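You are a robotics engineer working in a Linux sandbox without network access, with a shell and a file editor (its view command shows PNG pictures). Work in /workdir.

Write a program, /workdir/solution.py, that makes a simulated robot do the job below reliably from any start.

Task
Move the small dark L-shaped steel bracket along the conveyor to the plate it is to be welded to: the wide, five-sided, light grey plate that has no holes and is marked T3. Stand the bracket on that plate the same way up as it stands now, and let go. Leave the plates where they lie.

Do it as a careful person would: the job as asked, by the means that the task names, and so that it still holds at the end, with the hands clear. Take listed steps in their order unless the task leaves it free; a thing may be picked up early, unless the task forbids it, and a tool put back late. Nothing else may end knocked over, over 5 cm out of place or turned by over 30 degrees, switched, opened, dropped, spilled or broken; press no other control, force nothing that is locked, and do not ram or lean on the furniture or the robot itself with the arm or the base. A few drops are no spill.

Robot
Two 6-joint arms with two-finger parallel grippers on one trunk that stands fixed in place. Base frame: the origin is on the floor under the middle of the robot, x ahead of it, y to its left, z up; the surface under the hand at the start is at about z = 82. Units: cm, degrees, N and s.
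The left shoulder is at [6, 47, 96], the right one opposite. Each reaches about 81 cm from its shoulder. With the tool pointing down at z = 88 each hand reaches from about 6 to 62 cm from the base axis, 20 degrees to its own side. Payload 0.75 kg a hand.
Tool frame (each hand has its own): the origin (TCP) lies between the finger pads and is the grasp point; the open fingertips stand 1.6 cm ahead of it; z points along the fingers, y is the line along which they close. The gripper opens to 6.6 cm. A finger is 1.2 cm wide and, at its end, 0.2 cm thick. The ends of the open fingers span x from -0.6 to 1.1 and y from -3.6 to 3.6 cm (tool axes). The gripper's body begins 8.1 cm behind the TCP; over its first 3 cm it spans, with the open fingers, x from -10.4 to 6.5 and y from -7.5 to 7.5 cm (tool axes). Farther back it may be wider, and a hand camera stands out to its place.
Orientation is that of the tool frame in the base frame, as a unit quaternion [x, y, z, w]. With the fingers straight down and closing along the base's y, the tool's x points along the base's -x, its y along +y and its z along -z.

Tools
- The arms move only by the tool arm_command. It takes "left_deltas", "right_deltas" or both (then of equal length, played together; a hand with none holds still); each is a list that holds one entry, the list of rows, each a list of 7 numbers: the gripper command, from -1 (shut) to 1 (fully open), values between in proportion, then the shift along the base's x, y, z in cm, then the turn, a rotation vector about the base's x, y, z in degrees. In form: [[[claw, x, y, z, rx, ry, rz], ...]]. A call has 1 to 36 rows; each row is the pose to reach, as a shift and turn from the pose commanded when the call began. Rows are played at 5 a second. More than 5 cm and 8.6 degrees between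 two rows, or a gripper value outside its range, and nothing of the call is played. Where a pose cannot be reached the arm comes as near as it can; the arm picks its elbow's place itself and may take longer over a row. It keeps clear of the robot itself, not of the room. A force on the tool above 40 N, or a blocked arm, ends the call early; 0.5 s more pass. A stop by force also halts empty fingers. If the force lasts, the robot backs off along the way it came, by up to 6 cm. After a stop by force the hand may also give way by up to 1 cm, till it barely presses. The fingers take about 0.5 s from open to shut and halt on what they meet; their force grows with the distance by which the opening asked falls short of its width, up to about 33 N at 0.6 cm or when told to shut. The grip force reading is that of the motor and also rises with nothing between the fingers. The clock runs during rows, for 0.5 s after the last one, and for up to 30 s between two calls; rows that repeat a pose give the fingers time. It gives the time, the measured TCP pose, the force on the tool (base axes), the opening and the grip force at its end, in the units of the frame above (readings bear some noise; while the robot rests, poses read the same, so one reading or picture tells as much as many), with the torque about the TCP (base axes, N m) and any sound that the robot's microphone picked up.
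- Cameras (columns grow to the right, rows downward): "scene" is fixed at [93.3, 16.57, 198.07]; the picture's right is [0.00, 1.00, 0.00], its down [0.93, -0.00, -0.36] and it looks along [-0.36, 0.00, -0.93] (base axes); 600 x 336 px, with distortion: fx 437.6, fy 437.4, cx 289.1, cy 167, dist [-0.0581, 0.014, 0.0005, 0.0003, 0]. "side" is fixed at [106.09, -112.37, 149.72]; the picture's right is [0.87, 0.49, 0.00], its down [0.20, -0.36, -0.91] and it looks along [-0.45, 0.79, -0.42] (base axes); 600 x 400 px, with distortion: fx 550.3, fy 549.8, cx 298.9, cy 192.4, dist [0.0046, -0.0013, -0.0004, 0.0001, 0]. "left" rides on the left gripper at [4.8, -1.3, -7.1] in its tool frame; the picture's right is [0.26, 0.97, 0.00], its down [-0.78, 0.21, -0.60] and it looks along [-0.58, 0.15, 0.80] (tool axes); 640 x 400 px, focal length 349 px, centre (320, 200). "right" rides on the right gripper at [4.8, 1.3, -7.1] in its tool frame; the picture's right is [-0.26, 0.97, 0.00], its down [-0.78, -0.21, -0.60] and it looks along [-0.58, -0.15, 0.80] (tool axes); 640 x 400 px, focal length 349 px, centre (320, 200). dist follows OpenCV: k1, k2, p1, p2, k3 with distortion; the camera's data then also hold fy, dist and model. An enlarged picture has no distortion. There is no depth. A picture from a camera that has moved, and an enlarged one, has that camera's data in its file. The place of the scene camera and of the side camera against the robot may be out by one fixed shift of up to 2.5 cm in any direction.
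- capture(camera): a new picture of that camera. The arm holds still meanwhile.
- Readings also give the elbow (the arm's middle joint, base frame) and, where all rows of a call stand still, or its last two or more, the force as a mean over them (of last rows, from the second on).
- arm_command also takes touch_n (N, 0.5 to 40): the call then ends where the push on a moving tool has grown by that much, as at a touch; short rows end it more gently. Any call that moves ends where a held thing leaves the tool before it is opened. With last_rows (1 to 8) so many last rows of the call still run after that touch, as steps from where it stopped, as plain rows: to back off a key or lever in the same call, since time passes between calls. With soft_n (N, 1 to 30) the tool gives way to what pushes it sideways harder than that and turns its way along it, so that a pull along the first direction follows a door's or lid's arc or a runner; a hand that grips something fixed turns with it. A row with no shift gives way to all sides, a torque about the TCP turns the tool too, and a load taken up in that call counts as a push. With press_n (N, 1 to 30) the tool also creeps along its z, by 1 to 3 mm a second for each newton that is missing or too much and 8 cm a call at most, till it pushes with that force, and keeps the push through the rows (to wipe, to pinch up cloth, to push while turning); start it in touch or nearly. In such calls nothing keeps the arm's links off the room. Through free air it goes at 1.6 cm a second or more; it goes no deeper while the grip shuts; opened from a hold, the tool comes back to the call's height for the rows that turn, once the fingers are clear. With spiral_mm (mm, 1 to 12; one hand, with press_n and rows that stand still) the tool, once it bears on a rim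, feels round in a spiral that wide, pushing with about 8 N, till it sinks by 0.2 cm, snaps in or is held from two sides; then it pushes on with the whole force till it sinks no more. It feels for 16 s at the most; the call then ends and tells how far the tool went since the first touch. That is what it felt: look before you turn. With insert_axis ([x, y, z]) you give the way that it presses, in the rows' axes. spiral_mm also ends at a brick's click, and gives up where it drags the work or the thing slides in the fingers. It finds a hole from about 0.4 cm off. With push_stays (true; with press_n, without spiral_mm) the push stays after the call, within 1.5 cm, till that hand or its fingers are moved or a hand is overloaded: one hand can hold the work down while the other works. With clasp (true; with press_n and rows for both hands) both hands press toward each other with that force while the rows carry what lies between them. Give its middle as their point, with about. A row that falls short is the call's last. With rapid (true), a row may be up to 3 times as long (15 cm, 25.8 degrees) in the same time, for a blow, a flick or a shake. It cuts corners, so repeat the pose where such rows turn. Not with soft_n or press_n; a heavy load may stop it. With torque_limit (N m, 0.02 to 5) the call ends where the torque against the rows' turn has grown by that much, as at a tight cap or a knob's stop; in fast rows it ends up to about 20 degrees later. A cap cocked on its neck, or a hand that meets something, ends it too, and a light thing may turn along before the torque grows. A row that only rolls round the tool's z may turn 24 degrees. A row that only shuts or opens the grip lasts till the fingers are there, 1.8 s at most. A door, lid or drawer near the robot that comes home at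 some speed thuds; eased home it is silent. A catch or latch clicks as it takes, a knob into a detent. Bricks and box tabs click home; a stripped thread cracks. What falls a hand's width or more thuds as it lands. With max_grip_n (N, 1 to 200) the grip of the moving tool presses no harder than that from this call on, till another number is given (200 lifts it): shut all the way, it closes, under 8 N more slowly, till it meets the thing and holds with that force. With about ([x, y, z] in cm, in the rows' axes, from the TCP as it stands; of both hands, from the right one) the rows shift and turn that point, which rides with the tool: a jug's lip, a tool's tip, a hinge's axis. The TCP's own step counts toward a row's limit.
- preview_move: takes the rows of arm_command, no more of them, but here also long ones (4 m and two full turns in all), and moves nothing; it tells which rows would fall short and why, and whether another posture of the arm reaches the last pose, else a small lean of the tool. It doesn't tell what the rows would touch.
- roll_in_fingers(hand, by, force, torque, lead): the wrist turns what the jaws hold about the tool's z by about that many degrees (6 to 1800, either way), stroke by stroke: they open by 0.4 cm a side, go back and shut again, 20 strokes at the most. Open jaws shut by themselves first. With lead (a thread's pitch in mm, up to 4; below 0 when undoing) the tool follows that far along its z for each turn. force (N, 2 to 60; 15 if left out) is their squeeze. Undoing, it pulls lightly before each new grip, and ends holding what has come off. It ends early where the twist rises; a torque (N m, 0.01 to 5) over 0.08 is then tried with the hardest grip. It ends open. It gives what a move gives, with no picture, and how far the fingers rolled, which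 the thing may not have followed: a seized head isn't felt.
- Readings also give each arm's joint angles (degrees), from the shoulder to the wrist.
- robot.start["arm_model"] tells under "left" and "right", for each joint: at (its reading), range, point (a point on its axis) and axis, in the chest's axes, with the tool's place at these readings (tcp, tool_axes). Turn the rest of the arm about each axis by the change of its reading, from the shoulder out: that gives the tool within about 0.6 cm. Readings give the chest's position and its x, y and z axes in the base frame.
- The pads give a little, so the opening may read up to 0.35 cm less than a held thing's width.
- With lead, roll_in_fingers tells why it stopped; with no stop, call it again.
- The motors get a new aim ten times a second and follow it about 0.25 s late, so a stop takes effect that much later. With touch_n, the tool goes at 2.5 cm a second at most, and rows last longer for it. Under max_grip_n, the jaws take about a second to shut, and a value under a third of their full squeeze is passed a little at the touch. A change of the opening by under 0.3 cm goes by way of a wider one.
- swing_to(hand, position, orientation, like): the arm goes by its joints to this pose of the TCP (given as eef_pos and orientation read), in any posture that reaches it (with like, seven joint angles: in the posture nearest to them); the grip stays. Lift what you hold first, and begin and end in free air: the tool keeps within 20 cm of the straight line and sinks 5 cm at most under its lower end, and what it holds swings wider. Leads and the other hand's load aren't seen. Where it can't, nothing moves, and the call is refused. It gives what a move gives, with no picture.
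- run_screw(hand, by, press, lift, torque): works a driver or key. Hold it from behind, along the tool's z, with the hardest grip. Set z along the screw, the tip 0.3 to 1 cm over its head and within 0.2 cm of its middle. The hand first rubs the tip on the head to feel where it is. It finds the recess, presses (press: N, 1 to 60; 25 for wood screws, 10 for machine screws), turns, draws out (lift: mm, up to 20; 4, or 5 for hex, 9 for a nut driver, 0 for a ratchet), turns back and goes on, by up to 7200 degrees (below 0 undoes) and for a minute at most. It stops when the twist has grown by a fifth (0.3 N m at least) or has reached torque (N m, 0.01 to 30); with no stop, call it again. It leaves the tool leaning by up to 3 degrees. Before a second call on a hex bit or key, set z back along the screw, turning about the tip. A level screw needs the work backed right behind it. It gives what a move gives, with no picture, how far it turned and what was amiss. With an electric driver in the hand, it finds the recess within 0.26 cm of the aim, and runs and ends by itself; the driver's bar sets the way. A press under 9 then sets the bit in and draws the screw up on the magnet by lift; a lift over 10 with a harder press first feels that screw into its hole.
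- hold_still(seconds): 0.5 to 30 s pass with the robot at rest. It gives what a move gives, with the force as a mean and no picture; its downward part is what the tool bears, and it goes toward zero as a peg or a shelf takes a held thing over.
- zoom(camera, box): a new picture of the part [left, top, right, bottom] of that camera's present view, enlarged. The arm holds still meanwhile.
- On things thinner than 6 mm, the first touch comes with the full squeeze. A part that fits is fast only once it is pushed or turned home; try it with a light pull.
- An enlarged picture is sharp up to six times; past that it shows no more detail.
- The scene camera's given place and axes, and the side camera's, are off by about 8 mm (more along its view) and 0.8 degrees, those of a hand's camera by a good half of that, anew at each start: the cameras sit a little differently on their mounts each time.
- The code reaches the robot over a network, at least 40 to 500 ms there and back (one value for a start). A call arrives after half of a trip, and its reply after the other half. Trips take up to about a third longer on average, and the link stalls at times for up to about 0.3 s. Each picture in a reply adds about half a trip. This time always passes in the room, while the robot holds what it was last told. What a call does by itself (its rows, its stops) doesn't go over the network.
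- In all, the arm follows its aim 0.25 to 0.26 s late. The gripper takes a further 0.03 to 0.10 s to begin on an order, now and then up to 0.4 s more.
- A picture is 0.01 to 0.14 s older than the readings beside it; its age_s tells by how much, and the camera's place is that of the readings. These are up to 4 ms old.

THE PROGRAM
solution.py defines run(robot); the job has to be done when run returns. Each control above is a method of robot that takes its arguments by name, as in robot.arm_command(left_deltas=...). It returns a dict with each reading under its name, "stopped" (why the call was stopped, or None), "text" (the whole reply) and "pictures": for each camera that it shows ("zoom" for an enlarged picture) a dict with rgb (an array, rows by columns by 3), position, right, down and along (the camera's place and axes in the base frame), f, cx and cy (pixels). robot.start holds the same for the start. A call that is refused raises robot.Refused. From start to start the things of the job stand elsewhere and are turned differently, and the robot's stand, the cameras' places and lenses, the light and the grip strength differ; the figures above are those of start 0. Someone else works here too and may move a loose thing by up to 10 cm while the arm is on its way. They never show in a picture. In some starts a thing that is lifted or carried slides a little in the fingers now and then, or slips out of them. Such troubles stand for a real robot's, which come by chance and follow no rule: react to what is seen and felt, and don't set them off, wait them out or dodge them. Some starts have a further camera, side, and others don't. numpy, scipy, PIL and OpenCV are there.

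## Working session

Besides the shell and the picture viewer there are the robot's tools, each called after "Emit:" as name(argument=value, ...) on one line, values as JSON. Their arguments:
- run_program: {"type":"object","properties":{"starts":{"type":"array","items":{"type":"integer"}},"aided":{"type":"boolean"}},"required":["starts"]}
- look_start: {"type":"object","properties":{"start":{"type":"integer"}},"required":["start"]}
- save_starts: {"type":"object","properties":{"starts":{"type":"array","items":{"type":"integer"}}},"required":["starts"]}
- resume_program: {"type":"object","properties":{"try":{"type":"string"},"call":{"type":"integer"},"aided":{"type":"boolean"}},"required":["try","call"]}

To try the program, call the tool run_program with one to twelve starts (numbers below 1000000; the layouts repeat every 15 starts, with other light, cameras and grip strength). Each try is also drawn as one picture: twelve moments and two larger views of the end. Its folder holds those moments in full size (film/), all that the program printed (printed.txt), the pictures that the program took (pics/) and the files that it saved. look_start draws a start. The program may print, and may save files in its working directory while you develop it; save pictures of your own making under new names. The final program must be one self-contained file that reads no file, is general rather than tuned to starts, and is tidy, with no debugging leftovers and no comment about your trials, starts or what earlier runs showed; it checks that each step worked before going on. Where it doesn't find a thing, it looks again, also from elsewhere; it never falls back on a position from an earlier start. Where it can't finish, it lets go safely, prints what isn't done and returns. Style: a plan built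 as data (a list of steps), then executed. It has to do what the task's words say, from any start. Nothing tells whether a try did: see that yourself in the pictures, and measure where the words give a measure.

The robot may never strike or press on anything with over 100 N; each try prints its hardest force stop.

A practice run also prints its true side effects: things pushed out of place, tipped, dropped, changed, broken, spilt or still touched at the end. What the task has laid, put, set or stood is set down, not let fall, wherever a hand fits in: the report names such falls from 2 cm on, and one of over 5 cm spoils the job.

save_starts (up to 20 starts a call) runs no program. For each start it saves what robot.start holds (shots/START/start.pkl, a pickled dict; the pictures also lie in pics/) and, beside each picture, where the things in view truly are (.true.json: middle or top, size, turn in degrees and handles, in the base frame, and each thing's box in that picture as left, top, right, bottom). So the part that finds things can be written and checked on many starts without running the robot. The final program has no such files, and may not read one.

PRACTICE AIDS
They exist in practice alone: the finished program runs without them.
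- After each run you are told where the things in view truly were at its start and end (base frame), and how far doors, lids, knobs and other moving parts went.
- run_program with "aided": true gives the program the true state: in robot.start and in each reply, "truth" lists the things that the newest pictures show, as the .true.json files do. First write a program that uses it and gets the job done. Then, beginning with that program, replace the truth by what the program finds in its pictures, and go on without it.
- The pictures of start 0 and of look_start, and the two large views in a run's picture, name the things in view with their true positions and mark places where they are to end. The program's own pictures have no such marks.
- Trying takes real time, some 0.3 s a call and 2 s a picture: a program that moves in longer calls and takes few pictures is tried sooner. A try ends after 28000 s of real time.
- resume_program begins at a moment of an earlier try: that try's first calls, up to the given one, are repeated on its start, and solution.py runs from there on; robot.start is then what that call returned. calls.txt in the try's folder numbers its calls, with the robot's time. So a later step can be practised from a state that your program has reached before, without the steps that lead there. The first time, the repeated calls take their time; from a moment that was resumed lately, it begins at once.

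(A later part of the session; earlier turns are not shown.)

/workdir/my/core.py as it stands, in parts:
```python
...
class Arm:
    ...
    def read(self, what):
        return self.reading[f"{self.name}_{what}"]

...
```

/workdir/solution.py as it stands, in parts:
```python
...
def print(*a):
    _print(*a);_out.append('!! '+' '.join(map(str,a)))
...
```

```bash
cd /workdir && wc -l my/core.py && sed -n 1,360p my/core.py
```

```text
1054 my/core.py
"""Stand the L-shaped bracket on the five-sided plate.

The bracket is found by matching its edges, first in a fixed camera and then in
the camera of the hand that takes it. It is pinched by its upright leg, carried
low and lowered until the surface bears it. Where no arm reaches both the
bracket and the plate, one arm first stands it on a free spot between the two.
A bracket that stands too far out to be lifted is first slid nearer.

Units are cm, degrees and N. Poses are 4 x 4 matrices in the base frame.
"""
from collections import namedtuple
from itertools import product

import cv2
import numpy as np
from scipy.spatial.transform import Rotation

# The work. In the bracket's frame the origin lies under the middle of its foot,
# x runs from the upright leg to the toe and y along the bend.
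BELT_Z = 82.0
AREA_X, AREA_Y = (25.0, 100.0), (-80.0, 80.0)
CELL = 0.4
STEEL = 0.6
FOOT, LENGTH, HEIGHT = 6.0, 8.0, 6.0
PINCH = np.array([(STEEL - FOOT) / 2, 0.0, 3.4])
PLATE_MIN_WIDTH = 15.0

# The robot.
WRIST_TO_TCP = 20.0
EASY_REACH, SAFE_REACH, FULL_REACH = 50.0, 54.5, 59.0
LIFTING_RANGE = 64.5
MAX_ROLL, MIN_BEND = 125.0, 10.0
MAX_LAG = 7.0
BODY_CORNERS = np.array(list(product((-10.4, 6.5), (-7.5, 7.5), (-8.1,))))
POINTING_DOWN = np.diag([-1.0, 1.0, -1.0])
OPEN, HALF_OPEN, SHUT = 1.0, 0.0, -1.0

# The way of working.
TRAVEL_Z = 104.0
CLEARANCE = 2.8
STRIDE = 7.0
CARRYING_TILT = 40
SURE_MATCH, GOOD_MATCH, FAIR_MATCH, NEAR_MATCH = 0.85, 0.79, 0.74, 0.62
PLATE_MATCH = 0.55
MAX_DISAGREEMENT = 3.5
MAX_PLANS = 12


class Setback(Exception):
    """A step did not work; a fresh look and a new plan may help."""


class Stuck(Exception):
    """The job cannot be finished."""


# ---------------------------------------------------------------- geometry

def pose(position=(0, 0, 0), axes=np.eye(3)):
    position, axes = np.asarray(position, float), np.asarray(axes, float)
    result = np.zeros(np.broadcast_shapes(position.shape[:-1], axes.shape[:-2]) + (4, 4))
    result[..., :3, :3], result[..., :3, 3], result[..., 3, 3] = axes, position, 1
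    return result


def turn(axis, degrees):
    return spin(np.eye(3)["xyz".index(axis)] * degrees)


def spin(vector):
    return Rotation.from_rotvec(vector, degrees=True).as_matrix()


def spin_vector(axes):
    return Rotation.from_matrix(axes).as_rotvec(degrees=True)


def standing(x, y, z, yaw):
    return pose((x, y, z), turn("z", yaw))


def shifted(frame, shift):
    return pose(shift) @ frame


def raised(frame, height):
    return shifted(frame, (0, 0, height))


def placed(frame, points):
    return points @ np.swapaxes(frame[..., :3, :3], -1, -2) + frame[..., None, :3, 3]


def heading(vector):
    return np.degrees(np.arctan2(vector[..., 1], vector[..., 0]))


def wrapped(degrees):
    return (degrees + 180) % 360 - 180


def difference(frame, origin):
    """Shift and turn, about the base's axes, that lead from origin to frame."""
    return np.r_[frame[:3, 3] - origin[:3, 3], spin_vector(frame[:3, :3] @ origin[:3, :3].T)]


def displaced(frame, change):
    return pose(frame[:3, 3] + change[:3], spin(change[3:]) @ frame[:3, :3])


def level_grid(width, step):
    ticks = np.arange(-width / 2, width / 2 - 1e-6, step) + step / 2
    return np.array(list(product(ticks, ticks, (0.0,))))


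# ---------------------------------------------------------------- pictures

class View:
    """A picture with its camera. `free` is 0 where the fingers block it."""

    def __init__(self, picture, blockers=()):
        self.rgb = np.asarray(picture["rgb"], np.float32)
        self.size = np.array(self.rgb.shape[1::-1])
        self.eye = np.array(picture["position"], float)
        axes = np.array([picture["right"], picture["down"], picture["along"]], float)
        self.from_base = pose(-axes @ self.eye, axes)
        self.focal = float(picture["f"]), float(picture.get("fy", picture["f"]))
        self.centre = float(picture["cx"]), float(picture["cy"])
        self.radial = [float(k) for k in picture.get("dist", (0, 0))[:2]]
        self.free = np.ones(self.rgb.shape[:2], np.float32)
        for solid in blockers:
            cv2.fillConvexPoly(self.free, cv2.convexHull(self.project(solid).astype(np.int32)), 0)
        self.fields = {}

    def project(self, points, frames=np.eye(4)):
        """Pixels of points that are given in one frame, or in each of many."""
        chain = (self.from_base @ frames).astype(np.float32)
        local = chain[..., :3, :3] @ np.asarray(points, np.float32).T + chain[..., :3, 3:]
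        depth = np.maximum(local[..., 2, :], 0.3)
        x, y = local[..., 0, :] / depth, local[..., 1, :] / depth
        square = np.minimum(x * x + y * y, 2)
        bend = 1 + square * (self.radial[0] + square * self.radial[1])
        return np.stack([x * bend * self.focal[0] + self.centre[0],
                         y * bend * self.focal[1] + self.centre[1]], -1)

    def scale(self, point):
        """Pixels to a centimetre at that point."""
        return self.focal[0] / max(self.from_base[2] @ np.r_[point, 1], 1)

    def shows(self, point):
        return sample(self.free, self.project([point])[None])[0, 0] > 0.5

    def edge_field(self, grain, blur):
        """For each pixel: the gradient's doubled angle as a vector, which is as
        long for a faint edge as for a strong one, and whether the pixel is free."""
        if (grain, 0) not in self.fields:
            image = cv2.GaussianBlur(np.log(self.rgb + 15), (0, 0), grain)
            gx, gy = cv2.Scharr(image, -1, 1, 0), cv2.Scharr(image, -1, 0, 1)
            parts = (gx * gx - gy * gy, 2 * gx * gy, gx * gx + gy * gy)
            field = cv2.GaussianBlur(np.dstack([part.sum(2) for part in parts]), (0, 0), grain)
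            field /= field[..., 2:] + 3 * np.median(field[..., 2][self.free > 0]) + 1e-6
            field[..., 2] = 1
            self.fields[grain, 0] = field * self.free[..., None]
        if (grain, blur) not in self.fields:
            self.fields[grain, blur] = cv2.GaussianBlur(self.fields[grain, 0], (0, 0), blur)
        return self.fields[grain, blur]


def sample(image, pixels):
    return cv2.remap(image, np.ascontiguousarray(pixels - 0.5, np.float32), None, cv2.INTER_LINEAR)


class Shape:
    """The edges of a thing as short pieces, and the boxes that may hide them."""

    def __init__(self, edges, boxes=(), pivot=np.zeros(3), piece=0.7):
        self.pivot = pivot
        points, steps = [], []
        for start, end in np.array(edges, float):
            count = max(1, round(np.linalg.norm(end - start) / piece))
            points += [start + (end - start) * (k + 0.5) / count for k in range(count)]
            steps += [(end - start) / count] * count
        self.points, self.steps, self.boxes = np.array(points), np.array(steps), np.array(boxes)
        self.corners = np.unique(np.reshape(edges, (-1, 3)), axis=0)

    def seen_from(self, eye):
        rays = eye - self.points + 1e-9
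        seen = np.ones(len(rays), bool)
        for low, high in self.boxes:
            a, b = (low + 0.02 - self.points) / rays, (high - 0.02 - self.points) / rays
            seen &= np.minimum(a, b).max(1).clip(0) >= np.maximum(a, b).min(1)
        return self.points[seen], self.steps[seen]

    def match(self, view, frames, slack=0.0, share=0.9):
        """How well each of some neighbouring poses fits the picture, up to 1.
        Edges may lie off by `slack`; `share` of them is expected to be in view."""
        middle = frames.mean(0)
        eye = np.linalg.solve(middle, np.r_[view.eye, 1])[:3]
        points, steps = self.seen_from(eye)
        along = view.project(points + 0.1 * steps, middle) - view.project(points, middle)
        rays = (eye - points) / np.linalg.norm(eye - points, axis=1, keepdims=True)
        weights = np.linalg.norm(np.cross(steps, rays), axis=1)
        weights /= weights.sum()
        doubled = 2 * np.arctan2(along[:, 1], along[:, 0])
        scale = view.scale(placed(middle, points).mean(0))
        field = view.edge_field(0.7 * min(3, max(1, round(scale / 18))), min(20, round(slack * scale)))
        found = sample(field, view.project(points, frames))
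        agreement = -found[..., 0] @ (weights * np.cos(doubled)) - found[..., 1] @ (weights * np.sin(doubled))
        return agreement / np.maximum(found[..., 2] @ weights, share)

    def sweep(self, view, guesses, shifts, slack, share=0.9):
        """Each guess at the best of the shifts, as (match, pose), the best first."""
        results = []
        for guess in guesses:
            frames = pose(guess[:3, 3] + shifts, guess[:3, :3])
            scores = self.match(view, frames, slack, share)
            results.append((scores.max(), frames[scores.argmax()].copy()))
        return sorted(results, key=lambda result: -result[0])

    def refine(self, view, guess, freedom, share=0.9):
        """The best (match, pose) near the guess. `freedom` tells how far the pose
        is likely to be off: three shifts and three turns in the shape's own axes."""
        random = np.random.default_rng(0)
        freedom = np.array(freedom, float)
        mean, spread = np.zeros(6), np.diag(np.minimum(freedom, (0.4, 0.4, 0.5, 3, 3, 4)) ** 2)
        for slack in np.r_[np.linspace(0.2, 0, 14), np.zeros(4)]:
            trials = random.multivariate_normal(mean, spread, 400)
            frames = guess @ pose(self.pivot + trials[:, :3], spin(trials[:, 3:])) @ pose(-self.pivot)
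            scores = self.match(view, frames, slack, share)
            order = np.argsort(0.005 * ((trials / freedom) ** 2).sum(1) - scores)[:30]
            moves = trials[order] - mean
            mean, spread = mean + moves.mean(0), 0.3 * spread + 0.7 * moves.T @ moves / len(moves)
        return scores[order[0]], frames[order[0]]

    def fit(self, view, guesses, shifts, freedom, share=0.9):
        best = self.sweep(view, guesses, shifts, 0.14, share)[:3]
        return max((self.refine(view, guess, freedom, share) for _, guess in best), key=lambda result: result[0])


def bracket_shape(bevel=0.025):
    heel, toe, end = bevel - FOOT / 2, FOOT / 2 - bevel, LENGTH / 2 - bevel
    shin, sole, instep, top = STEEL - FOOT / 2 - bevel, bevel, STEEL - bevel, HEIGHT - bevel
    profile = [(heel, sole), (toe, sole), (toe, instep), (shin, instep), (shin, top), (heel, top)]
    edges = []
    for (x, z), (next_x, next_z) in zip(profile, profile[1:] + profile[:1]):
        edges += [((x, y, z), (next_x, y, next_z)) for y in (-end, end)] + [((x, -end, z), (x, end, z))]
    return Shape(edges, [((heel, -end, sole), (toe, end, instep)), ((heel, -end, sole), (shin, end, top))], PINCH)


BRACKET = bracket_shape()
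LEVEL = (3, 3, 0.5, 1.5, 1.5, 20)
ABOUT_LEVEL = (3, 3, 0.8, 4, 4, 15)
JUST_PINCHED = (0.5, 0.2, 0.2, 1.5, 3, 3)
STILL_PINCHED = (0.05, 0.12, 0.15, 1.5, 2, 1)
SLID = (0.06, 0.5, 0.5, 5, 2, 1)


def bracket_candidates(view, count):
    """Places where the picture looks most like the standing bracket. A place counts
    for less if it also fits some way to both sides, as along a rail or a slot."""
    blocks = [(x, y, BELT_Z) for x in np.arange(AREA_X[0] + 8, 80, 12) for y in np.arange(-60, 61, 12)]
    guesses = [standing(*block, yaw) for block in blocks for yaw in range(0, 360, 12)
               if any(view.shows(block + corner) for corner in level_grid(16, 8))]
    ring = np.array([turn("z", bearing)[:, 0] * LENGTH for bearing in range(0, 360, 3)])
    found = []
    for score, frame in BRACKET.sweep(view, guesses, level_grid(12, 0.5), 0.25):
        if len(found) < 4 * count and all(np.linalg.norm(frame[:3, 3] - place) > 7 for _, place in found):
            beside = BRACKET.match(view, shifted(frame, ring), 0.25).reshape(2, -1).mean(0).max()
            found.append((score - 0.7 * beside, frame[:3, 3]))
    return [place for _, place in sorted(found, key=lambda item: -item[0])[:count]]


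def bracket_from_afar(view, place, freedom):
    guesses = [standing(*place, yaw) for yaw in range(0, 360, 8)]
    return BRACKET.fit(view, guesses, level_grid(10, 0.25), freedom)


def bracket_from_hand(view, expected):
    """From straight above the two ends of the foot look alike, so both ways are tried."""
    guesses = [shifted(expected, block) @ pose(axes=turn("z", way + yaw))
               for block in level_grid(12, 4) for way in (0, 180) for yaw in (-12, -6, 0, 6, 12)]
    return BRACKET.fit(view, guesses, level_grid(4, 0.25), ABOUT_LEVEL, 0.75)


def bracket_from_near(view, expected):
    guesses = [expected @ pose(axes=turn("z", yaw)) for yaw in (-4, 0, 4)]
    return BRACKET.fit(view, guesses, level_grid(4, 0.2), (2, 2, 0.5, 2, 2, 5), 0.4)


def bracket_in_fingers(view, expected):
    """A pinched bracket can only slide and turn in the plane of its upright leg."""
    guesses = [expected @ pose(PINCH, turn("x", angle)) @ pose(-PINCH) for angle in range(-12, 13, 4)]
    slides = np.array(list(product((0,), np.arange(-2.4, 2.5, 0.2), np.arange(-4.8, 0.9, 0.2))))
    return BRACKET.fit(view, guesses, slides @ expected[:3, :3].T, SLID, 0.3)


def lettering_on_foot(view, bracket):
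    """Whether the pale lettering that one leg bears is on the leg that lies flat;
    None where the upright leg hides that part of the foot."""
    eye = np.linalg.solve(bracket, np.r_[view.eye, 1])
    shin = STEEL - FOOT / 2
    if shin + (shin - eye[0]) * (HEIGHT - STEEL) / (eye[2] - HEIGHT) > -1.2:
        return None
    spots = np.array(list(product(np.linspace(-1, 1.8, 24), np.linspace(-2, 2, 32), (STEEL,))))
    grey = sample(view.rgb.mean(2), view.project(spots, bracket).reshape(24, 32, 2))
    strokes = cv2.morphologyEx(grey, cv2.MORPH_TOPHAT, np.ones((7, 7), np.uint8))
    return bool((strokes > 0.25 * np.median(grey)).mean() > 0.06)


# ---------------------------------------------------------------- the belt from above

class BeltMap:
    """A picture laid flat on the belt: rows run along x and columns along y."""

    def __init__(self, view):
        x, y = np.meshgrid(np.arange(*AREA_X, CELL), np.arange(*AREA_Y, CELL), indexing="ij")
        points = np.column_stack([x.ravel(), y.ravel(), np.full(x.size, BELT_Z + STEEL)])
        pixels = view.project(points).reshape(*x.shape, 2)
        rgb = cv2.GaussianBlur(sample(view.rgb, pixels), (0, 0), 0.7) + 1
        self.seen = sample(view.free, pixels) > 0.99
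        rgb /= np.median(rgb[self.seen], axis=0)
        self.brightness = rgb.mean(2)
        self.coloured = np.ptp(rgb, axis=2) > 0.45 * self.brightness

    @staticmethod
    def places(cells):
        return np.reshape(cells, (-1, 2))[:, ::-1] * CELL + (AREA_X[0], AREA_Y[0])

    @staticmethod
    def cells(places):
        return np.round((places[:, :2] - (AREA_X[0], AREA_Y[0])) / CELL).astype(np.int32)[:, ::-1].copy()

    def plate(self):
        """The wide, light, five-sided patch with the fewest holes, or None."""
        margin = cv2.distanceTransform(np.pad(self.seen, 1).astype(np.uint8), cv2.DIST_L2, 3)[1:-1, 1:-1]
        for level in (1.35, 1.5, 1.25, 1.7, 1.15, 1.9):
            light = ((self.brightness > level) & ~self.coloured & self.seen).astype(np.uint8)
            light = cv2.morphologyEx(light, cv2.MORPH_OPEN, np.ones((3, 3), np.uint8))
            found = []
            for contour in cv2.findContours(light, cv2.RETR_EXTERNAL, cv2.CHAIN_APPROX_NONE)[0]:
                patch = cv2.fillPoly(np.zeros_like(light), [contour], 1)
                width = 2 * CELL * cv2.distanceTransform(np.pad(patch, 1), cv2.DIST_L2, 5).max()
                hull = cv2.convexHull(contour)
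                if width < PLATE_MIN_WIDTH or cv2.contourArea(contour) < 0.8 * cv2.contourArea(hull):
                    continue
                corners = main_corners(hull[:, 0], 12 / CELL ** 2)
                sides = np.stack([corners, np.roll(corners, -1, 0)], 1)
                sides = sides[sample(margin, sides.mean(1)[None] + 0.5)[0] > 3]
                cut_off = margin[patch > 0].min() <= 3
                if len(sides) == 5 or (cut_off and len(sides) == 4 < len(corners)):
                    holes = cv2.connectedComponents(patch & (1 - light))[0]
                    found.append((holes, Plate(self.places(corners), [self.places(side) for side in sides])))
            if found:
                return min(found, key=lambda item: item[0])[1]
        return None

    def room(self, plate, bracket, places):
        """Distance from each place to the plate, a rail, a slot or a loose tool."""
        blocked = ((self.coloured | (self.brightness < 0.55)) & self.seen).astype(np.uint8)
        cv2.circle(blocked, self.cells(bracket[None, :3, 3])[0].tolist(), round(LENGTH / CELL), 0, -1)
```

```bash
cd /workdir && sed -n 360,720p my/core.py
```

```text
        cv2.circle(blocked, self.cells(bracket[None, :3, 3])[0].tolist(), round(LENGTH / CELL), 0, -1)
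        blocked |= (self.coloured & (self.brightness > 1)).astype(np.uint8)
        blocked = cv2.morphologyEx(blocked, cv2.MORPH_OPEN, np.ones((4, 4), np.uint8))
        cv2.fillPoly(blocked, [self.cells(plate.outline())], 1)
        columns, rows = self.cells(places).T
        return CELL * cv2.distanceTransform(1 - blocked, cv2.DIST_L2, 5)[rows, columns]


def cross(a, b):
    return a[:, 0] * b[:, 1] - a[:, 1] * b[:, 0]


def main_corners(polygon, slight_area):
    """Sharpen a convex polygon: a side gives way to its neighbours where that adds little area."""
    polygon = polygon.astype(float)
    while len(polygon) > 3:
        sides = np.roll(polygon, -1, 0) - polygon
        before, after = np.roll(sides, 1, 0), np.roll(sides, -1, 0)
        growth = cross(sides, after) / (cross(before, after) + 1e-9)
        areas = np.where(growth > -1e-6, growth * np.abs(cross(before, sides)) / 2, np.inf)
        side = areas.argmin()
        if areas[side] > slight_area:
            break
        polygon[side] += growth[side] * before[side]
        polygon = np.delete(polygon, (side + 1) % len(polygon), 0)
    return polygon


class Plate:
    """The plate's outline as it was seen, about a frame in the middle of its top."""

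    def __init__(self, corners, sides):
        moments = cv2.moments(corners.astype(np.float32))
        centroid = np.array([moments["m10"], moments["m01"]]) / moments["m00"]
        middle = (centroid + cv2.minEnclosingCircle(corners.astype(np.float32))[0]) / 2
        self.frame = standing(*middle, BELT_Z + STEEL, 0)
        self.corners = np.pad(corners - middle, ((0, 0), (0, 1)))
        self.shape = Shape(np.pad(np.array(sides) - middle, ((0, 0), (0, 0), (0, 1))))

    def outline(self):
        return placed(self.frame, self.corners)[:, :2]

    def depth(self, points):
        """How far inside the outline the outermost of the points lies."""
        outline = self.outline().astype(np.float32)
        return min(cv2.pointPolygonTest(outline, (float(x), float(y)), True) for x, y, _ in points)

    def follow(self, view):
        """Find the outline again, partly hidden as it may be; tell whether it is seen."""
        stayed = self.shape.sweep(view, [self.frame], level_grid(1.2, 0.4), 0.25, 0.7)[0][0]
        guesses = [self.frame @ pose(axes=turn("z", yaw)) for yaw in range(-30, 31, 2)]
        score, frame = self.shape.sweep(view, guesses, level_grid(24.4, 0.4), 0.25, 0.7)[0]
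        if score > max(stayed + 0.15, PLATE_MATCH):
            self.frame, stayed = frame, score
        return stayed > PLATE_MATCH


# ---------------------------------------------------------------- arms

class Arm:
    """One arm. Its soft joints trail the command; `lag` is by how much."""

    def __init__(self, robot, name):
        self.robot, self.name, self.reading = robot, name, robot.start
        joints = np.array(robot.start["arm_model"][name]["point"]) + robot.start["chest position"]
        self.shoulder = joints[1]
        self.span = np.linalg.norm(joints[3] - joints[1]) + np.linalg.norm(joints[5] - joints[3])
        self.command, self.claw, self.safe_reach = self.pose, OPEN, SAFE_REACH
        self.distrust = np.zeros(len(STYLES))
        self.camera = np.linalg.inv(View(robot.start["pictures"][name]).from_base @ self.pose)
        outward = np.sign(self.shoulder[1])
        self.rest = pose((self.shoulder[0] + 24, self.shoulder[1] + 8 * outward, TRAVEL_Z + 2), POINTING_DOWN)

    def read(self, what):
        return self.reading[f"{self.name}_{what}"]

    @property
    def pose(self):
        return pose(self.read("eef_pos"), Rotation.from_quat(self.read("orientation")).as_matrix())

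    @property
    def lag(self):
        return difference(self.pose, self.command)

    @property
    def support(self):
        """The upward force on the tool."""
        return self.reading.get(f"{self.name}_mean force", self.read("contact_force"))[2]

    @property
    def holds(self):
        return self.claw == SHUT and self.read("gripper_width") > STEEL / 3

    def fingers(self):
        """Two wedges that enclose the fingers."""
        wedge = np.array([*product((-0.9, 0.9), (-0.3, 0.6), (2.0,)), *product((-2.2, 2.2), (-0.3, 3.6), (-4.5,))])
        wedge[:, 1] += self.read("gripper_width") / 2
        return [placed(self.pose, wedge * (1, side, 1)) for side in (-1, 1)]

    def wrist(self, tool):
        """The wrist's centre, from the shoulder."""
        return tool[..., :3, 3] - WRIST_TO_TCP * tool[..., :3, 2] - self.shoulder

    def facing(self, frame):
        """The arm's axes when it points to that frame."""
        return turn("z", heading(frame[:3, 3] - self.shoulder))

    def distance(self, frame):
        """The lever that a load in that frame has on the shoulder."""
        return np.linalg.norm(frame[..., :2, 3] - self.shoulder[:2], axis=-1)

    def drawn_in(self, frame, way):
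        return shifted(frame, -way * self.facing(frame)[:, 0])

    def reach(self, tool):
        return np.linalg.norm(self.wrist(tool), axis=-1)

    def roll(self, tool):
        return wrapped(heading(tool[..., :3, 1]) - 90 - heading(self.wrist(tool)))

    def slopes(self, tool):
        """The angles of the upper arm and of the forearm above the level."""
        reach = self.reach(tool)
        mean, half = np.arcsin(self.wrist(tool)[..., 2] / reach), np.arccos(np.minimum(reach / self.span, 1))
        return np.degrees(mean + half), np.degrees(mean - half)

    def bend(self, tool):
        """How far the tool points below or beside the line of the forearm, on which the wrist locks."""
        along = tool[..., :3, 2]
        level, swing = np.hypot(along[..., 0], along[..., 1]), np.radians(heading(along) - heading(self.wrist(tool)))
        below = self.slopes(tool)[1] - np.degrees(np.arctan2(along[..., 2], level * np.cos(swing)))
        return below + np.degrees(np.arcsin(level * np.sin(swing))) ** 2 / 30

    def strain(self, tool):
        """How awkward tool poses are; infinite for those that cannot be taken. Near
        full stretch the joints' friction reads as a force that would stop the arm."""
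        reach, roll = self.reach(tool), np.abs(self.roll(tool))
        stretch = (reach - EASY_REACH).clip(0) ** 2 + 150 * (reach - self.safe_reach).clip(0)
        wrist = (roll / 40) ** 2 + (MIN_BEND + 8 - self.bend(tool)).clip(0) ** 2
        return np.where((reach > 22) & (reach < FULL_REACH) & (roll < MAX_ROLL), stretch + wrist, np.inf)

    def path(self, target, fractions):
        """Poses on an arc round the shoulder, along which the reach changes steadily and the wrist stays bent."""
        ends = []
        for tool in (self.pose, target):
            wrist, roll = self.wrist(tool), self.roll(tool)
            tilt = spin_vector(turn("z", -heading(wrist) - roll) @ tool[:3, :3] @ POINTING_DOWN)
            ends.append(np.r_[heading(wrist), np.hypot(*wrist[:2]), wrist[2], roll, tilt])
        poses = []
        for fraction in fractions:
            bearing, radius, height, roll, *tilt = ends[0] + fraction * (ends[1] - ends[0])
            axes = turn("z", bearing + roll) @ spin(tilt) @ POINTING_DOWN
            wrist = self.shoulder + turn("z", bearing) @ (radius, 0, height)
            tool = pose(wrist + WRIST_TO_TCP * axes[:, 2], axes)
            dip = turn("z", bearing) @ (0, max(MIN_BEND - self.bend(tool), 0), 0)
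            poses.append(displaced(tool, np.r_[0, 0, 0, dip]))
        return poses

    def move(self, target, lag=np.zeros(6), pace=2.5):
        """Go smoothly to the target, `pace` cm a row, expecting to trail by `lag`."""
        outline = self.path(target, np.linspace(0, 1, 9))
        legs = np.array([difference(b, a) for a, b in zip(outline, outline[1:])])
        shift, angle = np.linalg.norm(legs.reshape(-1, 2, 3), axis=2).max(0)
        count = max(2, int(np.ceil(len(legs) * max(shift / pace, angle / 4.5))))
        fractions = (1 - np.cos(np.linspace(0, np.pi, count + 1)[1:])) / 2
        lag = lag * MAX_LAG / max(np.linalg.norm(lag[:3]), MAX_LAG)
        change = lag - self.lag
        lead = int(np.ceil(max(np.linalg.norm(change[:3]) / 2, np.linalg.norm(change[3:]) / 4)))
        commands = [displaced(self.pose, -self.lag - change * (k + 1) / lead) for k in range(lead)]
        commands += [displaced(tool, -lag) for tool in self.path(target, fractions)]
        self.play(commands + commands[-1:] * 2)

    def nudge(self, height):
        self.move(raised(self.pose, height), self.lag, pace=1.0)

    def forget_stops(self):
        """A stop shifts the command by an unknown way; at rest the true lag is slight."""
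        if np.linalg.norm(self.lag[:3]) > 1.2:
            self.command = self.pose

    def grip(self, claw):
        self.claw = claw
        self.play([self.command] * 3)

    def play(self, commands):
        for first in range(0, len(commands), 36):
            batch = commands[first:first + 36]
            rows = [[self.claw, *difference(command, self.command).tolist()] for command in batch]
            lag = self.lag
            self.reading = self.robot.arm_command(**{f"{self.name}_deltas": [rows]})
            if self.reading["stopped"]:
                self.command = self.pose
                if "force" in self.reading["stopped"] and self.reach(self.pose) > EASY_REACH + 2:
                    self.safe_reach = min(self.safe_reach, self.reach(self.pose)) - 1
                raise Setback(self.reading["stopped"])
            if "out of reach" in self.reading["text"]:
                self.command = displaced(self.pose, -lag)
                raise Setback(f"the {self.name} arm fell short")
            self.command = batch[-1]


def pinch(flip, tilt, twist):
    """The tool in the bracket's frame. For more reach it may tilt in the plane of the upright
    leg, and twist about the vertical, which turns the bracket by as much once the fingers shut."""
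    beyond = max(abs(tilt) - CARRYING_TILT, 0)
    place = PINCH + (0, -np.sign(tilt) * (2.2 if beyond else abs(twist) / 40), beyond / 30)
    return pose(place, turn("z", twist) @ turn("x", tilt) @ turn("z", flip) @ POINTING_DOWN)


STYLES = np.array([(flip, tilt, twist) for flip in (-90, 90) for tilt in range(-60, 61, 10)
                   for twist in range(-40, 41, 10) if abs(twist) <= abs(tilt)
                   and placed(pinch(flip, tilt, twist), BODY_CORNERS)[:, 2].min() > 2])
PINCHES = np.array([pinch(*style) for style in STYLES])
HOLDS = pose(PINCHES[:, :3, 3], [pinch(flip, tilt, 0)[:3, :3] for flip, tilt, _ in STYLES])
APPROACHES = PINCHES[:, :3, 2] / PINCHES[:, 2:3, 2] + np.cross(PINCHES[:, :3, 1], (0, 0, -0.8))
STYLE_COSTS = (STYLES[:, 1] / 10) ** 2 + (STYLES[:, 1] / 25) ** 4 + (STYLES[:, 2] / 4) ** 2
APPROACH_HEIGHTS = (6.5, 4.0, 1.8)


def pinch_costs(arm, brackets):
    """The cost of each style of pinch, for each pose of the bracket."""
    above = brackets[..., None, :, :] @ shifted(PINCHES, APPROACH_HEIGHTS[0] * APPROACHES)
    tools = raised(brackets[..., None, :, :] @ PINCHES, CLEARANCE)
    return 0.3 * arm.strain(above) + arm.strain(tools) + STYLE_COSTS + arm.distrust


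def load_costs(arm, brackets):
    """The cost of bearing the bracket with each style, for each of its poses."""
    lever = (arm.distance(brackets[..., None, :, :] @ HOLDS) - LIFTING_RANGE + 5).clip(0)
    return np.where(np.abs(STYLES[:, 1]) <= CARRYING_TILT, lever ** 2, np.inf)


def lift_costs(arm, brackets):
    return pinch_costs(arm, brackets) + load_costs(arm, brackets)


def carry_costs(arm, bracket, goals):
    """The cost of carrying the bracket to each goal (rows) with each style (columns)."""
    return lift_costs(arm, bracket) + load_costs(arm, goals) + arm.strain(raised(goals[:, None] @ HOLDS, CLEARANCE))


def slide_costs(arm, bracket, goals):
    """The cost of sliding the bracket to each goal (rows) with each style (columns)."""
    return pinch_costs(arm, bracket) + arm.strain(goals[:, None] @ PINCHES)


# ---------------------------------------------------------------- the job

Step = namedtuple("Step", "what action arguments", defaults=((),))
Transfer = namedtuple("Transfer", "cost style goal rating")


class Job:
    """What is known of the scene, and the steps that a plan is made of."""

    def __init__(self, robot):
        self.robot = robot
        self.arms = {name: Arm(robot, name) for name in ("left", "right")}
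        self.belt = self.plate = None
        self.bracket = None        # as the survey saw it, or where it was set down
        self.seen_by = None        # the camera of that survey
        self.ways_up = []          # whether its lettering was on the foot, for each survey
        self.sighted = None        # as the working hand sees it, with that arm's errors
        self.offset = np.zeros(3)  # from the surveyed place to the sighted one
        self.slant = np.zeros(3)   # how that hand sees level things turned, in its arm's axes
        self.transfer = None
        self.attempt = None        # the arm, style and place of the last pinch
        self.in_hand = None        # the bracket in the tool's frame
        self.hold_match = 0.0      # how well that fitted the hand's last picture
        self.free_support = 0.0    # what joint friction reads as force on the way down
        self.lift_lag = np.zeros(6)

    # Looking.

    def look(self, camera, box=None):
        if box is None:
            picture = self.robot.capture(camera=camera)["pictures"][camera]
        else:
            picture = self.robot.zoom(camera=camera, box=box)["pictures"]["zoom"]
        return View(picture, self.arms[camera].fingers() if camera in self.arms else ())

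    def lookouts(self):
        """Views of the belt, as (camera, view): from the fixed cameras, then from the hands."""
        for camera in ("scene", "side"):
            if camera in self.robot.start["pictures"]:
                yield camera, self.look(camera)
        for arm in self.arms.values():
            for bearing in np.sign(arm.shoulder[1]) * np.array([-5, -20, -35, -50]):
                around = turn("z", bearing)
                arm.move(pose(arm.shoulder + around @ (32, 0, 20), around @ POINTING_DOWN))
                yield arm.name, self.look(arm.name)
            arm.move(arm.rest)

    def surface_z(self, place):
        return BELT_Z + (STEEL if self.plate.depth([place]) > 0 else 0)

    def clear_hands(self):
        for arm in self.arms.values():
            if np.linalg.norm(difference(arm.pose, arm.rest)[:3]) < 5:
                continue
            if arm.pose[2, 3] < TRAVEL_Z - 5:
                arm.move(raised(arm.drawn_in(arm.pose, 4), TRAVEL_Z - 2 - arm.pose[2, 3]))
            arm.move(arm.rest, pace=3.0)
            if np.linalg.norm(difference(arm.pose, arm.rest)[:3]) > 8:
                raise Setback(f"the {arm.name} hand did not get clear")
            arm.forget_stops()

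    def find_plate(self):
        """Whichever camera finds the plate, the scene camera keeps track of it from then on."""
        scene = self.look("scene")
        self.belt = BeltMap(scene)
        if self.plate and self.plate.follow(scene):
            return
        for camera, view in self.lookouts():
            plate = BeltMap(view).plate()
            if plate and (camera not in self.arms or self.arms[camera].distance(plate.frame) < LIFTING_RANGE + 10):
                plate.follow(scene)
                self.plate = plate
                return
        raise Setback("the five-sided plate is not to be seen")

    def examine(self, camera, view, place):
        """Enlarge a place and fit the bracket there; gives (match, pose, enlarged view)."""
        place = np.r_[place[:2], self.surface_z(place)]
        middle, reach = view.project([place + (0, 0, 2)])[0], 9 * view.scale(place)
        middle = middle.clip(0, view.size)
        box = np.r_[np.maximum(middle - reach, 0), np.minimum(middle + reach, view.size)]
        close = self.look(camera, box.astype(int).tolist())
        return *bracket_from_afar(close, place, ABOUT_LEVEL if camera in self.arms else LEVEL), close

    def likely_places(self, view):
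        if self.bracket is not None and view.shows(self.bracket[:3, 3]):
            yield self.bracket[:3, 3]
        yield from bracket_candidates(view, 10)

    def find_bracket(self):
        for camera, view in self.lookouts():
            best = (0, None, None)
            for place in self.likely_places(view):
                best = max(best, self.examine(camera, view, place), key=lambda result: result[0])
                if best[0] > SURE_MATCH:
                    break
            if best[0] > GOOD_MATCH:
                self.note_bracket(best[1])
                self.seen_by = camera
                if camera == "scene":
                    self.ways_up.append(lettering_on_foot(best[2], self.bracket))
                return
        raise Setback("no standing bracket is to be seen")

    def note_bracket(self, bracket):
        """A pinch that has left the bracket where it was is less likely to be chosen again."""
        if self.attempt:
            arm, style, place = self.attempt
            if np.linalg.norm(bracket[:3, 3] - place) < 3:
                arm.distrust += 20 * np.exp(-(((STYLES - STYLES[style]) / 15) ** 2).sum(1))
            else:
                for arm in self.arms.values():
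                    arm.distrust *= 0
        self.bracket, self.attempt = bracket, None
```

```bash
cd /workdir && sed -n 720,1100p my/core.py
```

```text
    # Choosing.

    def to_plate(self, arm):
        goals = np.array([standing(*self.plate.frame[:3, 3], yaw) for yaw in range(0, 360, 10)])
        shifts = [shift for shift in level_grid(14, 2) if self.plate.depth([self.plate.frame[:3, 3] + shift]) > 7.7]
        shifts = np.array(shifts or [(0, 0, 0)])
        extra = np.repeat(3 * (shifts ** 2).sum(1), len(goals))
        return self.cheapest(arm, carry_costs, np.concatenate([shifted(goals, shift) for shift in shifts]), extra)

    def to_relay(self, arm):
        taker = next(other for other in self.arms.values() if other is not arm)
        spots = np.array(list(product(np.arange(34, 60, 2.0), np.arange(-12, 13, 2.0), (BELT_Z,))))
        room = self.belt.room(self.plate, self.bracket, spots)
        spots, room = spots[room > 7], room[room > 7]
        if not len(spots):
            return Transfer(np.inf, None, None, None)
        yaws = [way + yaw for way in (0, 180) for yaw in range(-30, 31, 15)]
        goals = np.array([standing(*spot, yaw) for spot in spots for yaw in yaws])
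        extra = lift_costs(taker, goals).min(1) + np.repeat(3 * (10 - room).clip(0) ** 2, len(yaws))
        return self.cheapest(arm, carry_costs, goals, extra)

    def nearer(self, arm):
        goals = arm.drawn_in(self.bracket, np.clip(arm.distance(self.bracket) - EASY_REACH, 0, 8))[None]
        room = self.belt.room(self.plate, self.bracket, goals[:, :3, 3])
        return self.cheapest(arm, slide_costs, goals, 10 * (7 - room).clip(0) ** 2)

    def cheapest(self, arm, rating, goals, extra):
        turning = np.abs(wrapped(heading(goals[:, :3, 0]) - heading(self.bracket[:3, 0]))) / 30
        costs = rating(arm, self.bracket, goals) + (extra + turning)[:, None]
        if arm.holds:
            costs[:, np.arange(len(STYLES)) != self.transfer.style] = np.inf
        goal, style = np.unravel_index(costs.argmin(), costs.shape)
        return Transfer(costs[goal, style], style, goals[goal], rating)

    def fetcher(self):
        """The arm that has to slide the bracket nearer before it can be lifted, or None."""
        if min(lift_costs(arm, self.bracket).min() for arm in self.arms.values()) < 130:
            return None
        return min(self.arms.values(), key=lambda arm: self.nearer(arm).cost)

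    def route(self):
        """The transfers that bring the bracket to the plate, as (arm, chooser of the goal)."""
        near, far = sorted(self.arms.values(), key=lambda arm: np.linalg.norm(self.plate.frame[:3, 3] - arm.shoulder))
        routes = [(self.to_plate(arm).cost, [(arm, self.to_plate)]) for arm in (near, far)]
        routes.append((self.to_relay(far).cost + 10, [(far, self.to_relay), (near, self.to_plate)]))
        cost, legs = min(routes, key=lambda route: route[0])
        if not np.isfinite(cost):
            raise Setback("the bracket or the plate is out of reach")
        return legs

    def choose(self, arm, chooser):
        self.transfer = chooser(arm)
        if not np.isfinite(self.transfer.cost):
            raise Setback(f"the bracket is out of the {arm.name} arm's reach")

    # Taking.

    def sight(self, arm, chooser):
        """Look at the whole bracket between the open fingers."""
        self.choose(arm, chooser)
        axes = (self.bracket @ PINCHES)[:, :3, :3]
        aim = placed(arm.camera, np.array([(0, -4, 21)]))[0]
        stations = pose(self.bracket[:3, 3] + (0, 0, 2) - axes @ aim, axes)
        costs = arm.strain(raised(stations, 3)) + ((STYLES[:, 1:] / 10) ** 2).sum(1)
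        costs += self.other_way_round()
        if not np.isfinite(costs.min()):
            raise Setback("the hand's camera cannot be brought to the bracket")
        arm.move(raised(stations[costs.argmin()], 3), pace=3.0)
        arm.move(stations[costs.argmin()], pace=1.0)
        self.free_support = arm.support
        score, self.sighted = bracket_from_hand(self.look(arm.name), self.bracket)
        if score < NEAR_MATCH:
            raise Setback("the bracket is not where it was seen")
        usual, self.offset = self.offset, self.sighted[:3, 3] - self.bracket[:3, 3]
        if min(np.linalg.norm(self.offset), np.linalg.norm(self.offset - usual)) > MAX_DISAGREEMENT:
            raise Setback("the hand sees the bracket elsewhere")
        if self.sighted[:3, 0] @ self.bracket[:3, 0] < 0:
            self.bracket = self.bracket @ pose(axes=turn("z", 180))
            self.choose(arm, chooser)
        costs = self.transfer.rating(arm, self.sighted, self.goal_for_hand()[None])[0] + self.other_way_round()
        if np.isfinite(costs.min()):
            self.transfer = self.transfer._replace(style=costs.argmin())

    def goal_for_hand(self):
        """The goal where the working hand would see it, which differs from the scene camera's view."""
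        return shifted(self.transfer.goal, self.offset) if self.seen_by == "scene" else self.transfer.goal

    def other_way_round(self):
        """Bars the styles for which the hand would have to roll by half a turn."""
        return np.where(STYLES[:, 0] == STYLES[self.transfer.style, 0], 0, np.inf)

    def resight(self, arm):
        score, sighted = bracket_from_near(self.look(arm.name), self.sighted)
        if score < NEAR_MATCH or np.linalg.norm(sighted[:3, 3] - self.sighted[:3, 3]) > MAX_DISAGREEMENT:
            raise Setback("the bracket is no longer under the hand")
        self.sighted = sighted

    def straddle(self, arm):
        """Bring the open fingers to either side of the upright leg, on a slope that keeps it in view."""
        self.attempt = arm, self.transfer.style, self.bracket[:3, 3]
        grasp = PINCHES[self.transfer.style]
        for height in APPROACH_HEIGHTS:
            arm.move(self.sighted @ shifted(grasp, height * APPROACHES[self.transfer.style]), pace=1.2)
            self.resight(arm)
        arm.move(self.sighted @ grasp, pace=0.8)
        for _ in range(2):
            if np.linalg.norm(difference(arm.pose, self.sighted @ grasp)[:3]) > 0.45:
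                arm.move(self.sighted @ grasp, arm.lag, pace=0.8)
            if arm.support > self.free_support + 5:
                break
        self.resight(arm)
        if np.linalg.norm(difference(arm.pose, self.sighted @ grasp)[:3]) > 1.6:
            raise Setback("the fingers did not come to the middle of the upright leg")

    def take(self, arm):
        tool = np.linalg.inv(self.sighted) @ arm.pose
        self.in_hand = np.linalg.inv(pose((PINCH[0], *tool[1:3, 3]), HOLDS[self.transfer.style][:3, :3]))
        self.slant = arm.facing(self.sighted).T @ np.degrees(np.cross((0, 0, 1), self.sighted[:3, 2]))
        arm.grip(SHUT)
        if not arm.holds or arm.read("gripper_width") > 3 * STEEL:
            raise Setback("the fingers did not shut on the upright leg")
        self.hold_match, bracket = BRACKET.refine(self.look(arm.name), arm.pose @ self.in_hand, JUST_PINCHED, 0.3)
        if self.hold_match > NEAR_MATCH:
            self.in_hand = np.linalg.inv(arm.pose) @ bracket

    # Carrying.

    def check_hold(self, arm):
        """Make sure that the bracket is still well held, and see how it hangs now."""
        if not arm.holds:
            raise Setback("the bracket slipped out of the fingers")
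        view, expected = self.look(arm.name), arm.pose @ self.in_hand
        score, bracket = BRACKET.refine(view, expected, STILL_PINCHED, 0.3)
        if score < SURE_MATCH:
            slid = bracket_in_fingers(view, expected)
            if slid[0] > score + 0.12:
                score, bracket = slid
        before, self.hold_match = self.hold_match, score
        if score < min(before - 0.15, FAIR_MATCH):
            raise Setback("the bracket has shifted in the fingers")
        if score > NEAR_MATCH:
            self.in_hand = np.linalg.inv(arm.pose) @ bracket
        if score > FAIR_MATCH and np.linalg.inv(self.in_hand)[2, 3] > HEIGHT - 0.8:
            raise Setback("the bracket has slid to the fingertips")

    def goal_z(self):
        """The height of the goal, with the error with which the working hand sees heights."""
        return self.transfer.goal[2, 3] + self.sighted[2, 3] - self.surface_z(self.bracket[:3, 3])

    def gap(self, tool):
        """From the lowest corner of the held bracket down to the height of its goal."""
        return placed(tool @ self.in_hand, BRACKET.corners)[:, 2].min() - self.goal_z()

    def hovering(self, arm, bracket):
        """The tool pose that holds the bracket level at carrying height over this pose."""
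        level = standing(*bracket[:2, 3], self.goal_z(), heading(bracket[:3, 0]))
        return displaced(level, np.r_[0, 0, CLEARANCE, arm.facing(level) @ self.slant]) @ np.linalg.inv(self.in_hand)

    def keep_aloft(self, arm):
        for _ in range(5):
            self.check_hold(arm)
            if self.gap(arm.pose) > CLEARANCE - 1:
                return
            arm.move(self.hovering(arm, arm.pose @ self.in_hand), arm.lag, pace=1.0)
            self.lift_lag = min(self.lift_lag, arm.lag, key=lambda lag: lag[2])
        raise Setback("the bracket does not come clear of the belt")

    def slide(self, arm):
        way = arm.distance(self.bracket) - arm.distance(self.transfer.goal)
        arm.move(arm.drawn_in(arm.pose, way), arm.lag, pace=0.8)
        if not arm.holds:
            raise Setback("the bracket slipped out of the fingers")

    def lift(self, arm):
        """An arm that is stretched too far to bear the bracket first draws it in a little."""
        excess = max(arm.distance(arm.pose) - LIFTING_RANGE, arm.reach(arm.pose) - arm.safe_reach)
        if excess > 0:
            arm.move(arm.drawn_in(arm.pose, excess + 0.5), arm.lag, pace=0.8)
        above = raised(arm.pose, CLEARANCE)
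        arm.move(above, pace=1.0)
        arm.move(above, arm.lag, pace=1.0)
        self.lift_lag = arm.lag
        self.keep_aloft(arm)

    def expected_lag(self, arm, target):
        """Friction makes the loaded arm hang far lower while its upper arm rises than while it sinks."""
        rising = arm.slopes(target)[0] > arm.slopes(arm.pose)[0]
        if rising == (arm.lag[2] < 0.55 * self.lift_lag[2]):
            return arm.lag
        return self.lift_lag * (1.0 if rising else 0.2)

    def carry(self, arm):
        goal = self.goal_for_hand()
        way = difference(self.hovering(arm, goal), arm.pose)
        strides = int(np.ceil(max(np.linalg.norm(way[:3]) / STRIDE, np.linalg.norm(way[3:]) / 45)))
        for left in range(strides, 0, -1):
            target = self.hovering(arm, arm.path(self.hovering(arm, goal), [1 / left])[0] @ self.in_hand)
            arm.move(target, self.expected_lag(arm, target), pace=1.6)
            self.keep_aloft(arm)
        if np.linalg.norm(difference(self.hovering(arm, goal), arm.pose)[:2]) > 3:
            raise Setback("the hand did not get to where the bracket is to stand")

    def follow_plate(self, arm, chooser):
        """Choose the goal anew if the plate has been moved meanwhile."""
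        for _ in range(3):
            before = self.plate.frame
            self.plate.follow(self.look("scene"))
            if self.plate.frame is before:
                return
            self.choose(arm, chooser)
            self.carry(arm)

    # Setting down.

    def set_down(self, arm):
        """Lower in small steps until the hand sinks no more and the surface pushes back."""
        free_way = max(self.gap(arm.pose) - 1, 0) if self.hold_match > FAIR_MATCH else 0
        arm.move(raised(arm.pose, -free_way), self.lift_lag * 0.1, pace=0.7)
        for _ in range(16):
            if not arm.holds:
                raise Setback("the bracket slipped out of the fingers")
            height = arm.pose[2, 3]
            arm.nudge(-0.5)
            push = arm.support - self.free_support
            if (push > 2.5 and height - arm.pose[2, 3] < 0.25) or push > 12 or arm.lag[2] > 4:
                arm.nudge(0.4)
                return
        raise Setback("the bracket met no surface")

    def let_go(self, arm):
        arm.grip(HALF_OPEN)
        if arm.read("gripper_width") < 3 * STEEL:
            raise Setback("the fingers did not open")
        self.bracket = self.transfer.goal
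        self.withdraw(arm)

    def withdraw(self, arm):
        """Draw the open fingers up along the upright leg until they are over it."""
        arm.claw = OPEN
        for _ in range(3):
            short = BELT_Z + HEIGHT + 7 - arm.pose[2, 3]
            if short < 3:
                return
            way = (np.array([0, 0, 1]) - arm.pose[:3, 2]) / 2
            way -= arm.pose[:3, 1] * (way @ arm.pose[:3, 1])
            arm.move(shifted(arm.pose, way * (short + 1) / way[2]), arm.lag, pace=1.4)
        raise Setback("the hand did not rise")

    def make_safe(self):
        """After a setback: set down what is held, open and rise."""
        for arm in self.arms.values():
            actions = [self.set_down] if arm.holds else []
            if arm.claw != OPEN:
                actions.append(lambda arm: arm.grip(OPEN))
            for action in actions + [self.withdraw]:
                try:
                    action(arm)
                except (Setback, self.robot.Refused) as trouble:
                    print(f"While letting go: {trouble}")

    def check_result(self):
        foot = placed(self.bracket, BRACKET.corners)
        if self.plate.depth(foot) < 0.5:
            raise Setback("the bracket does not stand wholly on the plate")
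        ways_up = [way for way in self.ways_up if way is not None]
        if ways_up[:1] != ways_up[-1:]:
            raise Stuck("it has tipped onto its other leg")


# ---------------------------------------------------------------- the plan

def survey_steps(job):
    return [Step("move the hands clear", job.clear_hands),
            Step("find the plate", job.find_plate),
            Step("find the bracket", job.find_bracket),
            Step("move the hands clear", job.clear_hands)]


def taking_steps(job, arm, chooser):
    return [Step(f"look at the bracket from the {arm.name} hand", job.sight, (arm, chooser)),
            Step("straddle its upright leg", job.straddle, (arm,)),
            Step("grip it", job.take, (arm,))]


def fetching_plan(job):
    """Empty unless the bracket stands too far out to be lifted."""
    arm = job.fetcher()
    if arm is None:
        return []
    return [*taking_steps(job, arm, job.nearer),
            Step("slide it nearer", job.slide, (arm,)),
            Step("let go", job.let_go, (arm,)),
            *survey_steps(job)]


def carrying_plan(job):
    plan = []
    for arm, chooser in job.route():
        plan += [*taking_steps(job, arm, chooser),
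                 Step("lift it", job.lift, (arm,)),
                 Step("carry it", job.carry, (arm,)),
                 Step("see that the plate has not moved", job.follow_plate, (arm, chooser)),
                 Step("set the bracket down", job.set_down, (arm,)),
                 Step("let go", job.let_go, (arm,)),
                 *survey_steps(job)]
    return plan + [Step("check that the bracket stands on the plate", job.check_result)]


def execute(plan):
    for step in plan:
        try:
            step.action(*step.arguments)
        except Setback as trouble:
            raise Setback(f"could not {step.what}: {trouble}") from trouble


def run(robot):
    job = Job(robot)
    reason = None
    for _ in range(MAX_PLANS):
        try:
            execute(survey_steps(job))
            execute(fetching_plan(job))
            execute(carrying_plan(job))
            print("Done: the bracket stands on the plate and the hands are clear.")
            return
        except (Setback, robot.Refused) as trouble:
            reason = trouble
            print(f"Setback: {trouble}")
            job.make_safe()
        except Stuck as trouble:
            reason = trouble
            break
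    print(f"Not done: the bracket does not stand on the plate as asked ({reason}).")
```

```bash
cd /workdir && cp my/core.py my/core_v5.py && python3 - <<'E'
import re
s=open('my/core.py').read()
s=s.replace("MAX_DISAGREEMENT = 3.5\n","MAX_DISAGREEMENT = 3.5\nMAX_LIFT_COST = 130\n")
s=s.replace("for arm in self.arms.values()) < 130:","for arm in self.arms.values()) < MAX_LIFT_COST:")
open('my/core.py','w').write(s)
import ast,collections
t=ast.parse(s)
names=collections.Counter(re.findall(r"[A-Za-z_][A-Za-z_0-9]*",s))
defs=[]
for n in ast.walk(t):
    if isinstance(n,(ast.FunctionDef,ast.ClassDef)): defs.append(n.name)
    if isinstance(n,ast.Name) and isinstance(n.ctx,ast.Store): defs.append(n.id)
    if isinstance(n,ast.Attribute) and isinstance(n.ctx,ast.Store): defs.append(n.attr)
    if isinstance(n,ast.arg): defs.append(n.arg)
print("used once:",[d for d in set(defs) if names[d]<2])
print("long:",[(i+1,len(l)) for i,l in enumerate(s.splitlines()) if len(l)>120])
print([l for l in s.splitlines() if re.search(r"truth|open\(|pickle|import os|start \d|trial run|debug",l)])
E
python3 -m pyflakes my/core.py 2>&1 | head; cp my/core.py solution.py; python3 -c "import solution; print(len(solution.STYLES))"
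```

```text
used once: []
long: []
[]
python3.13: No module named pyflakes
134
```

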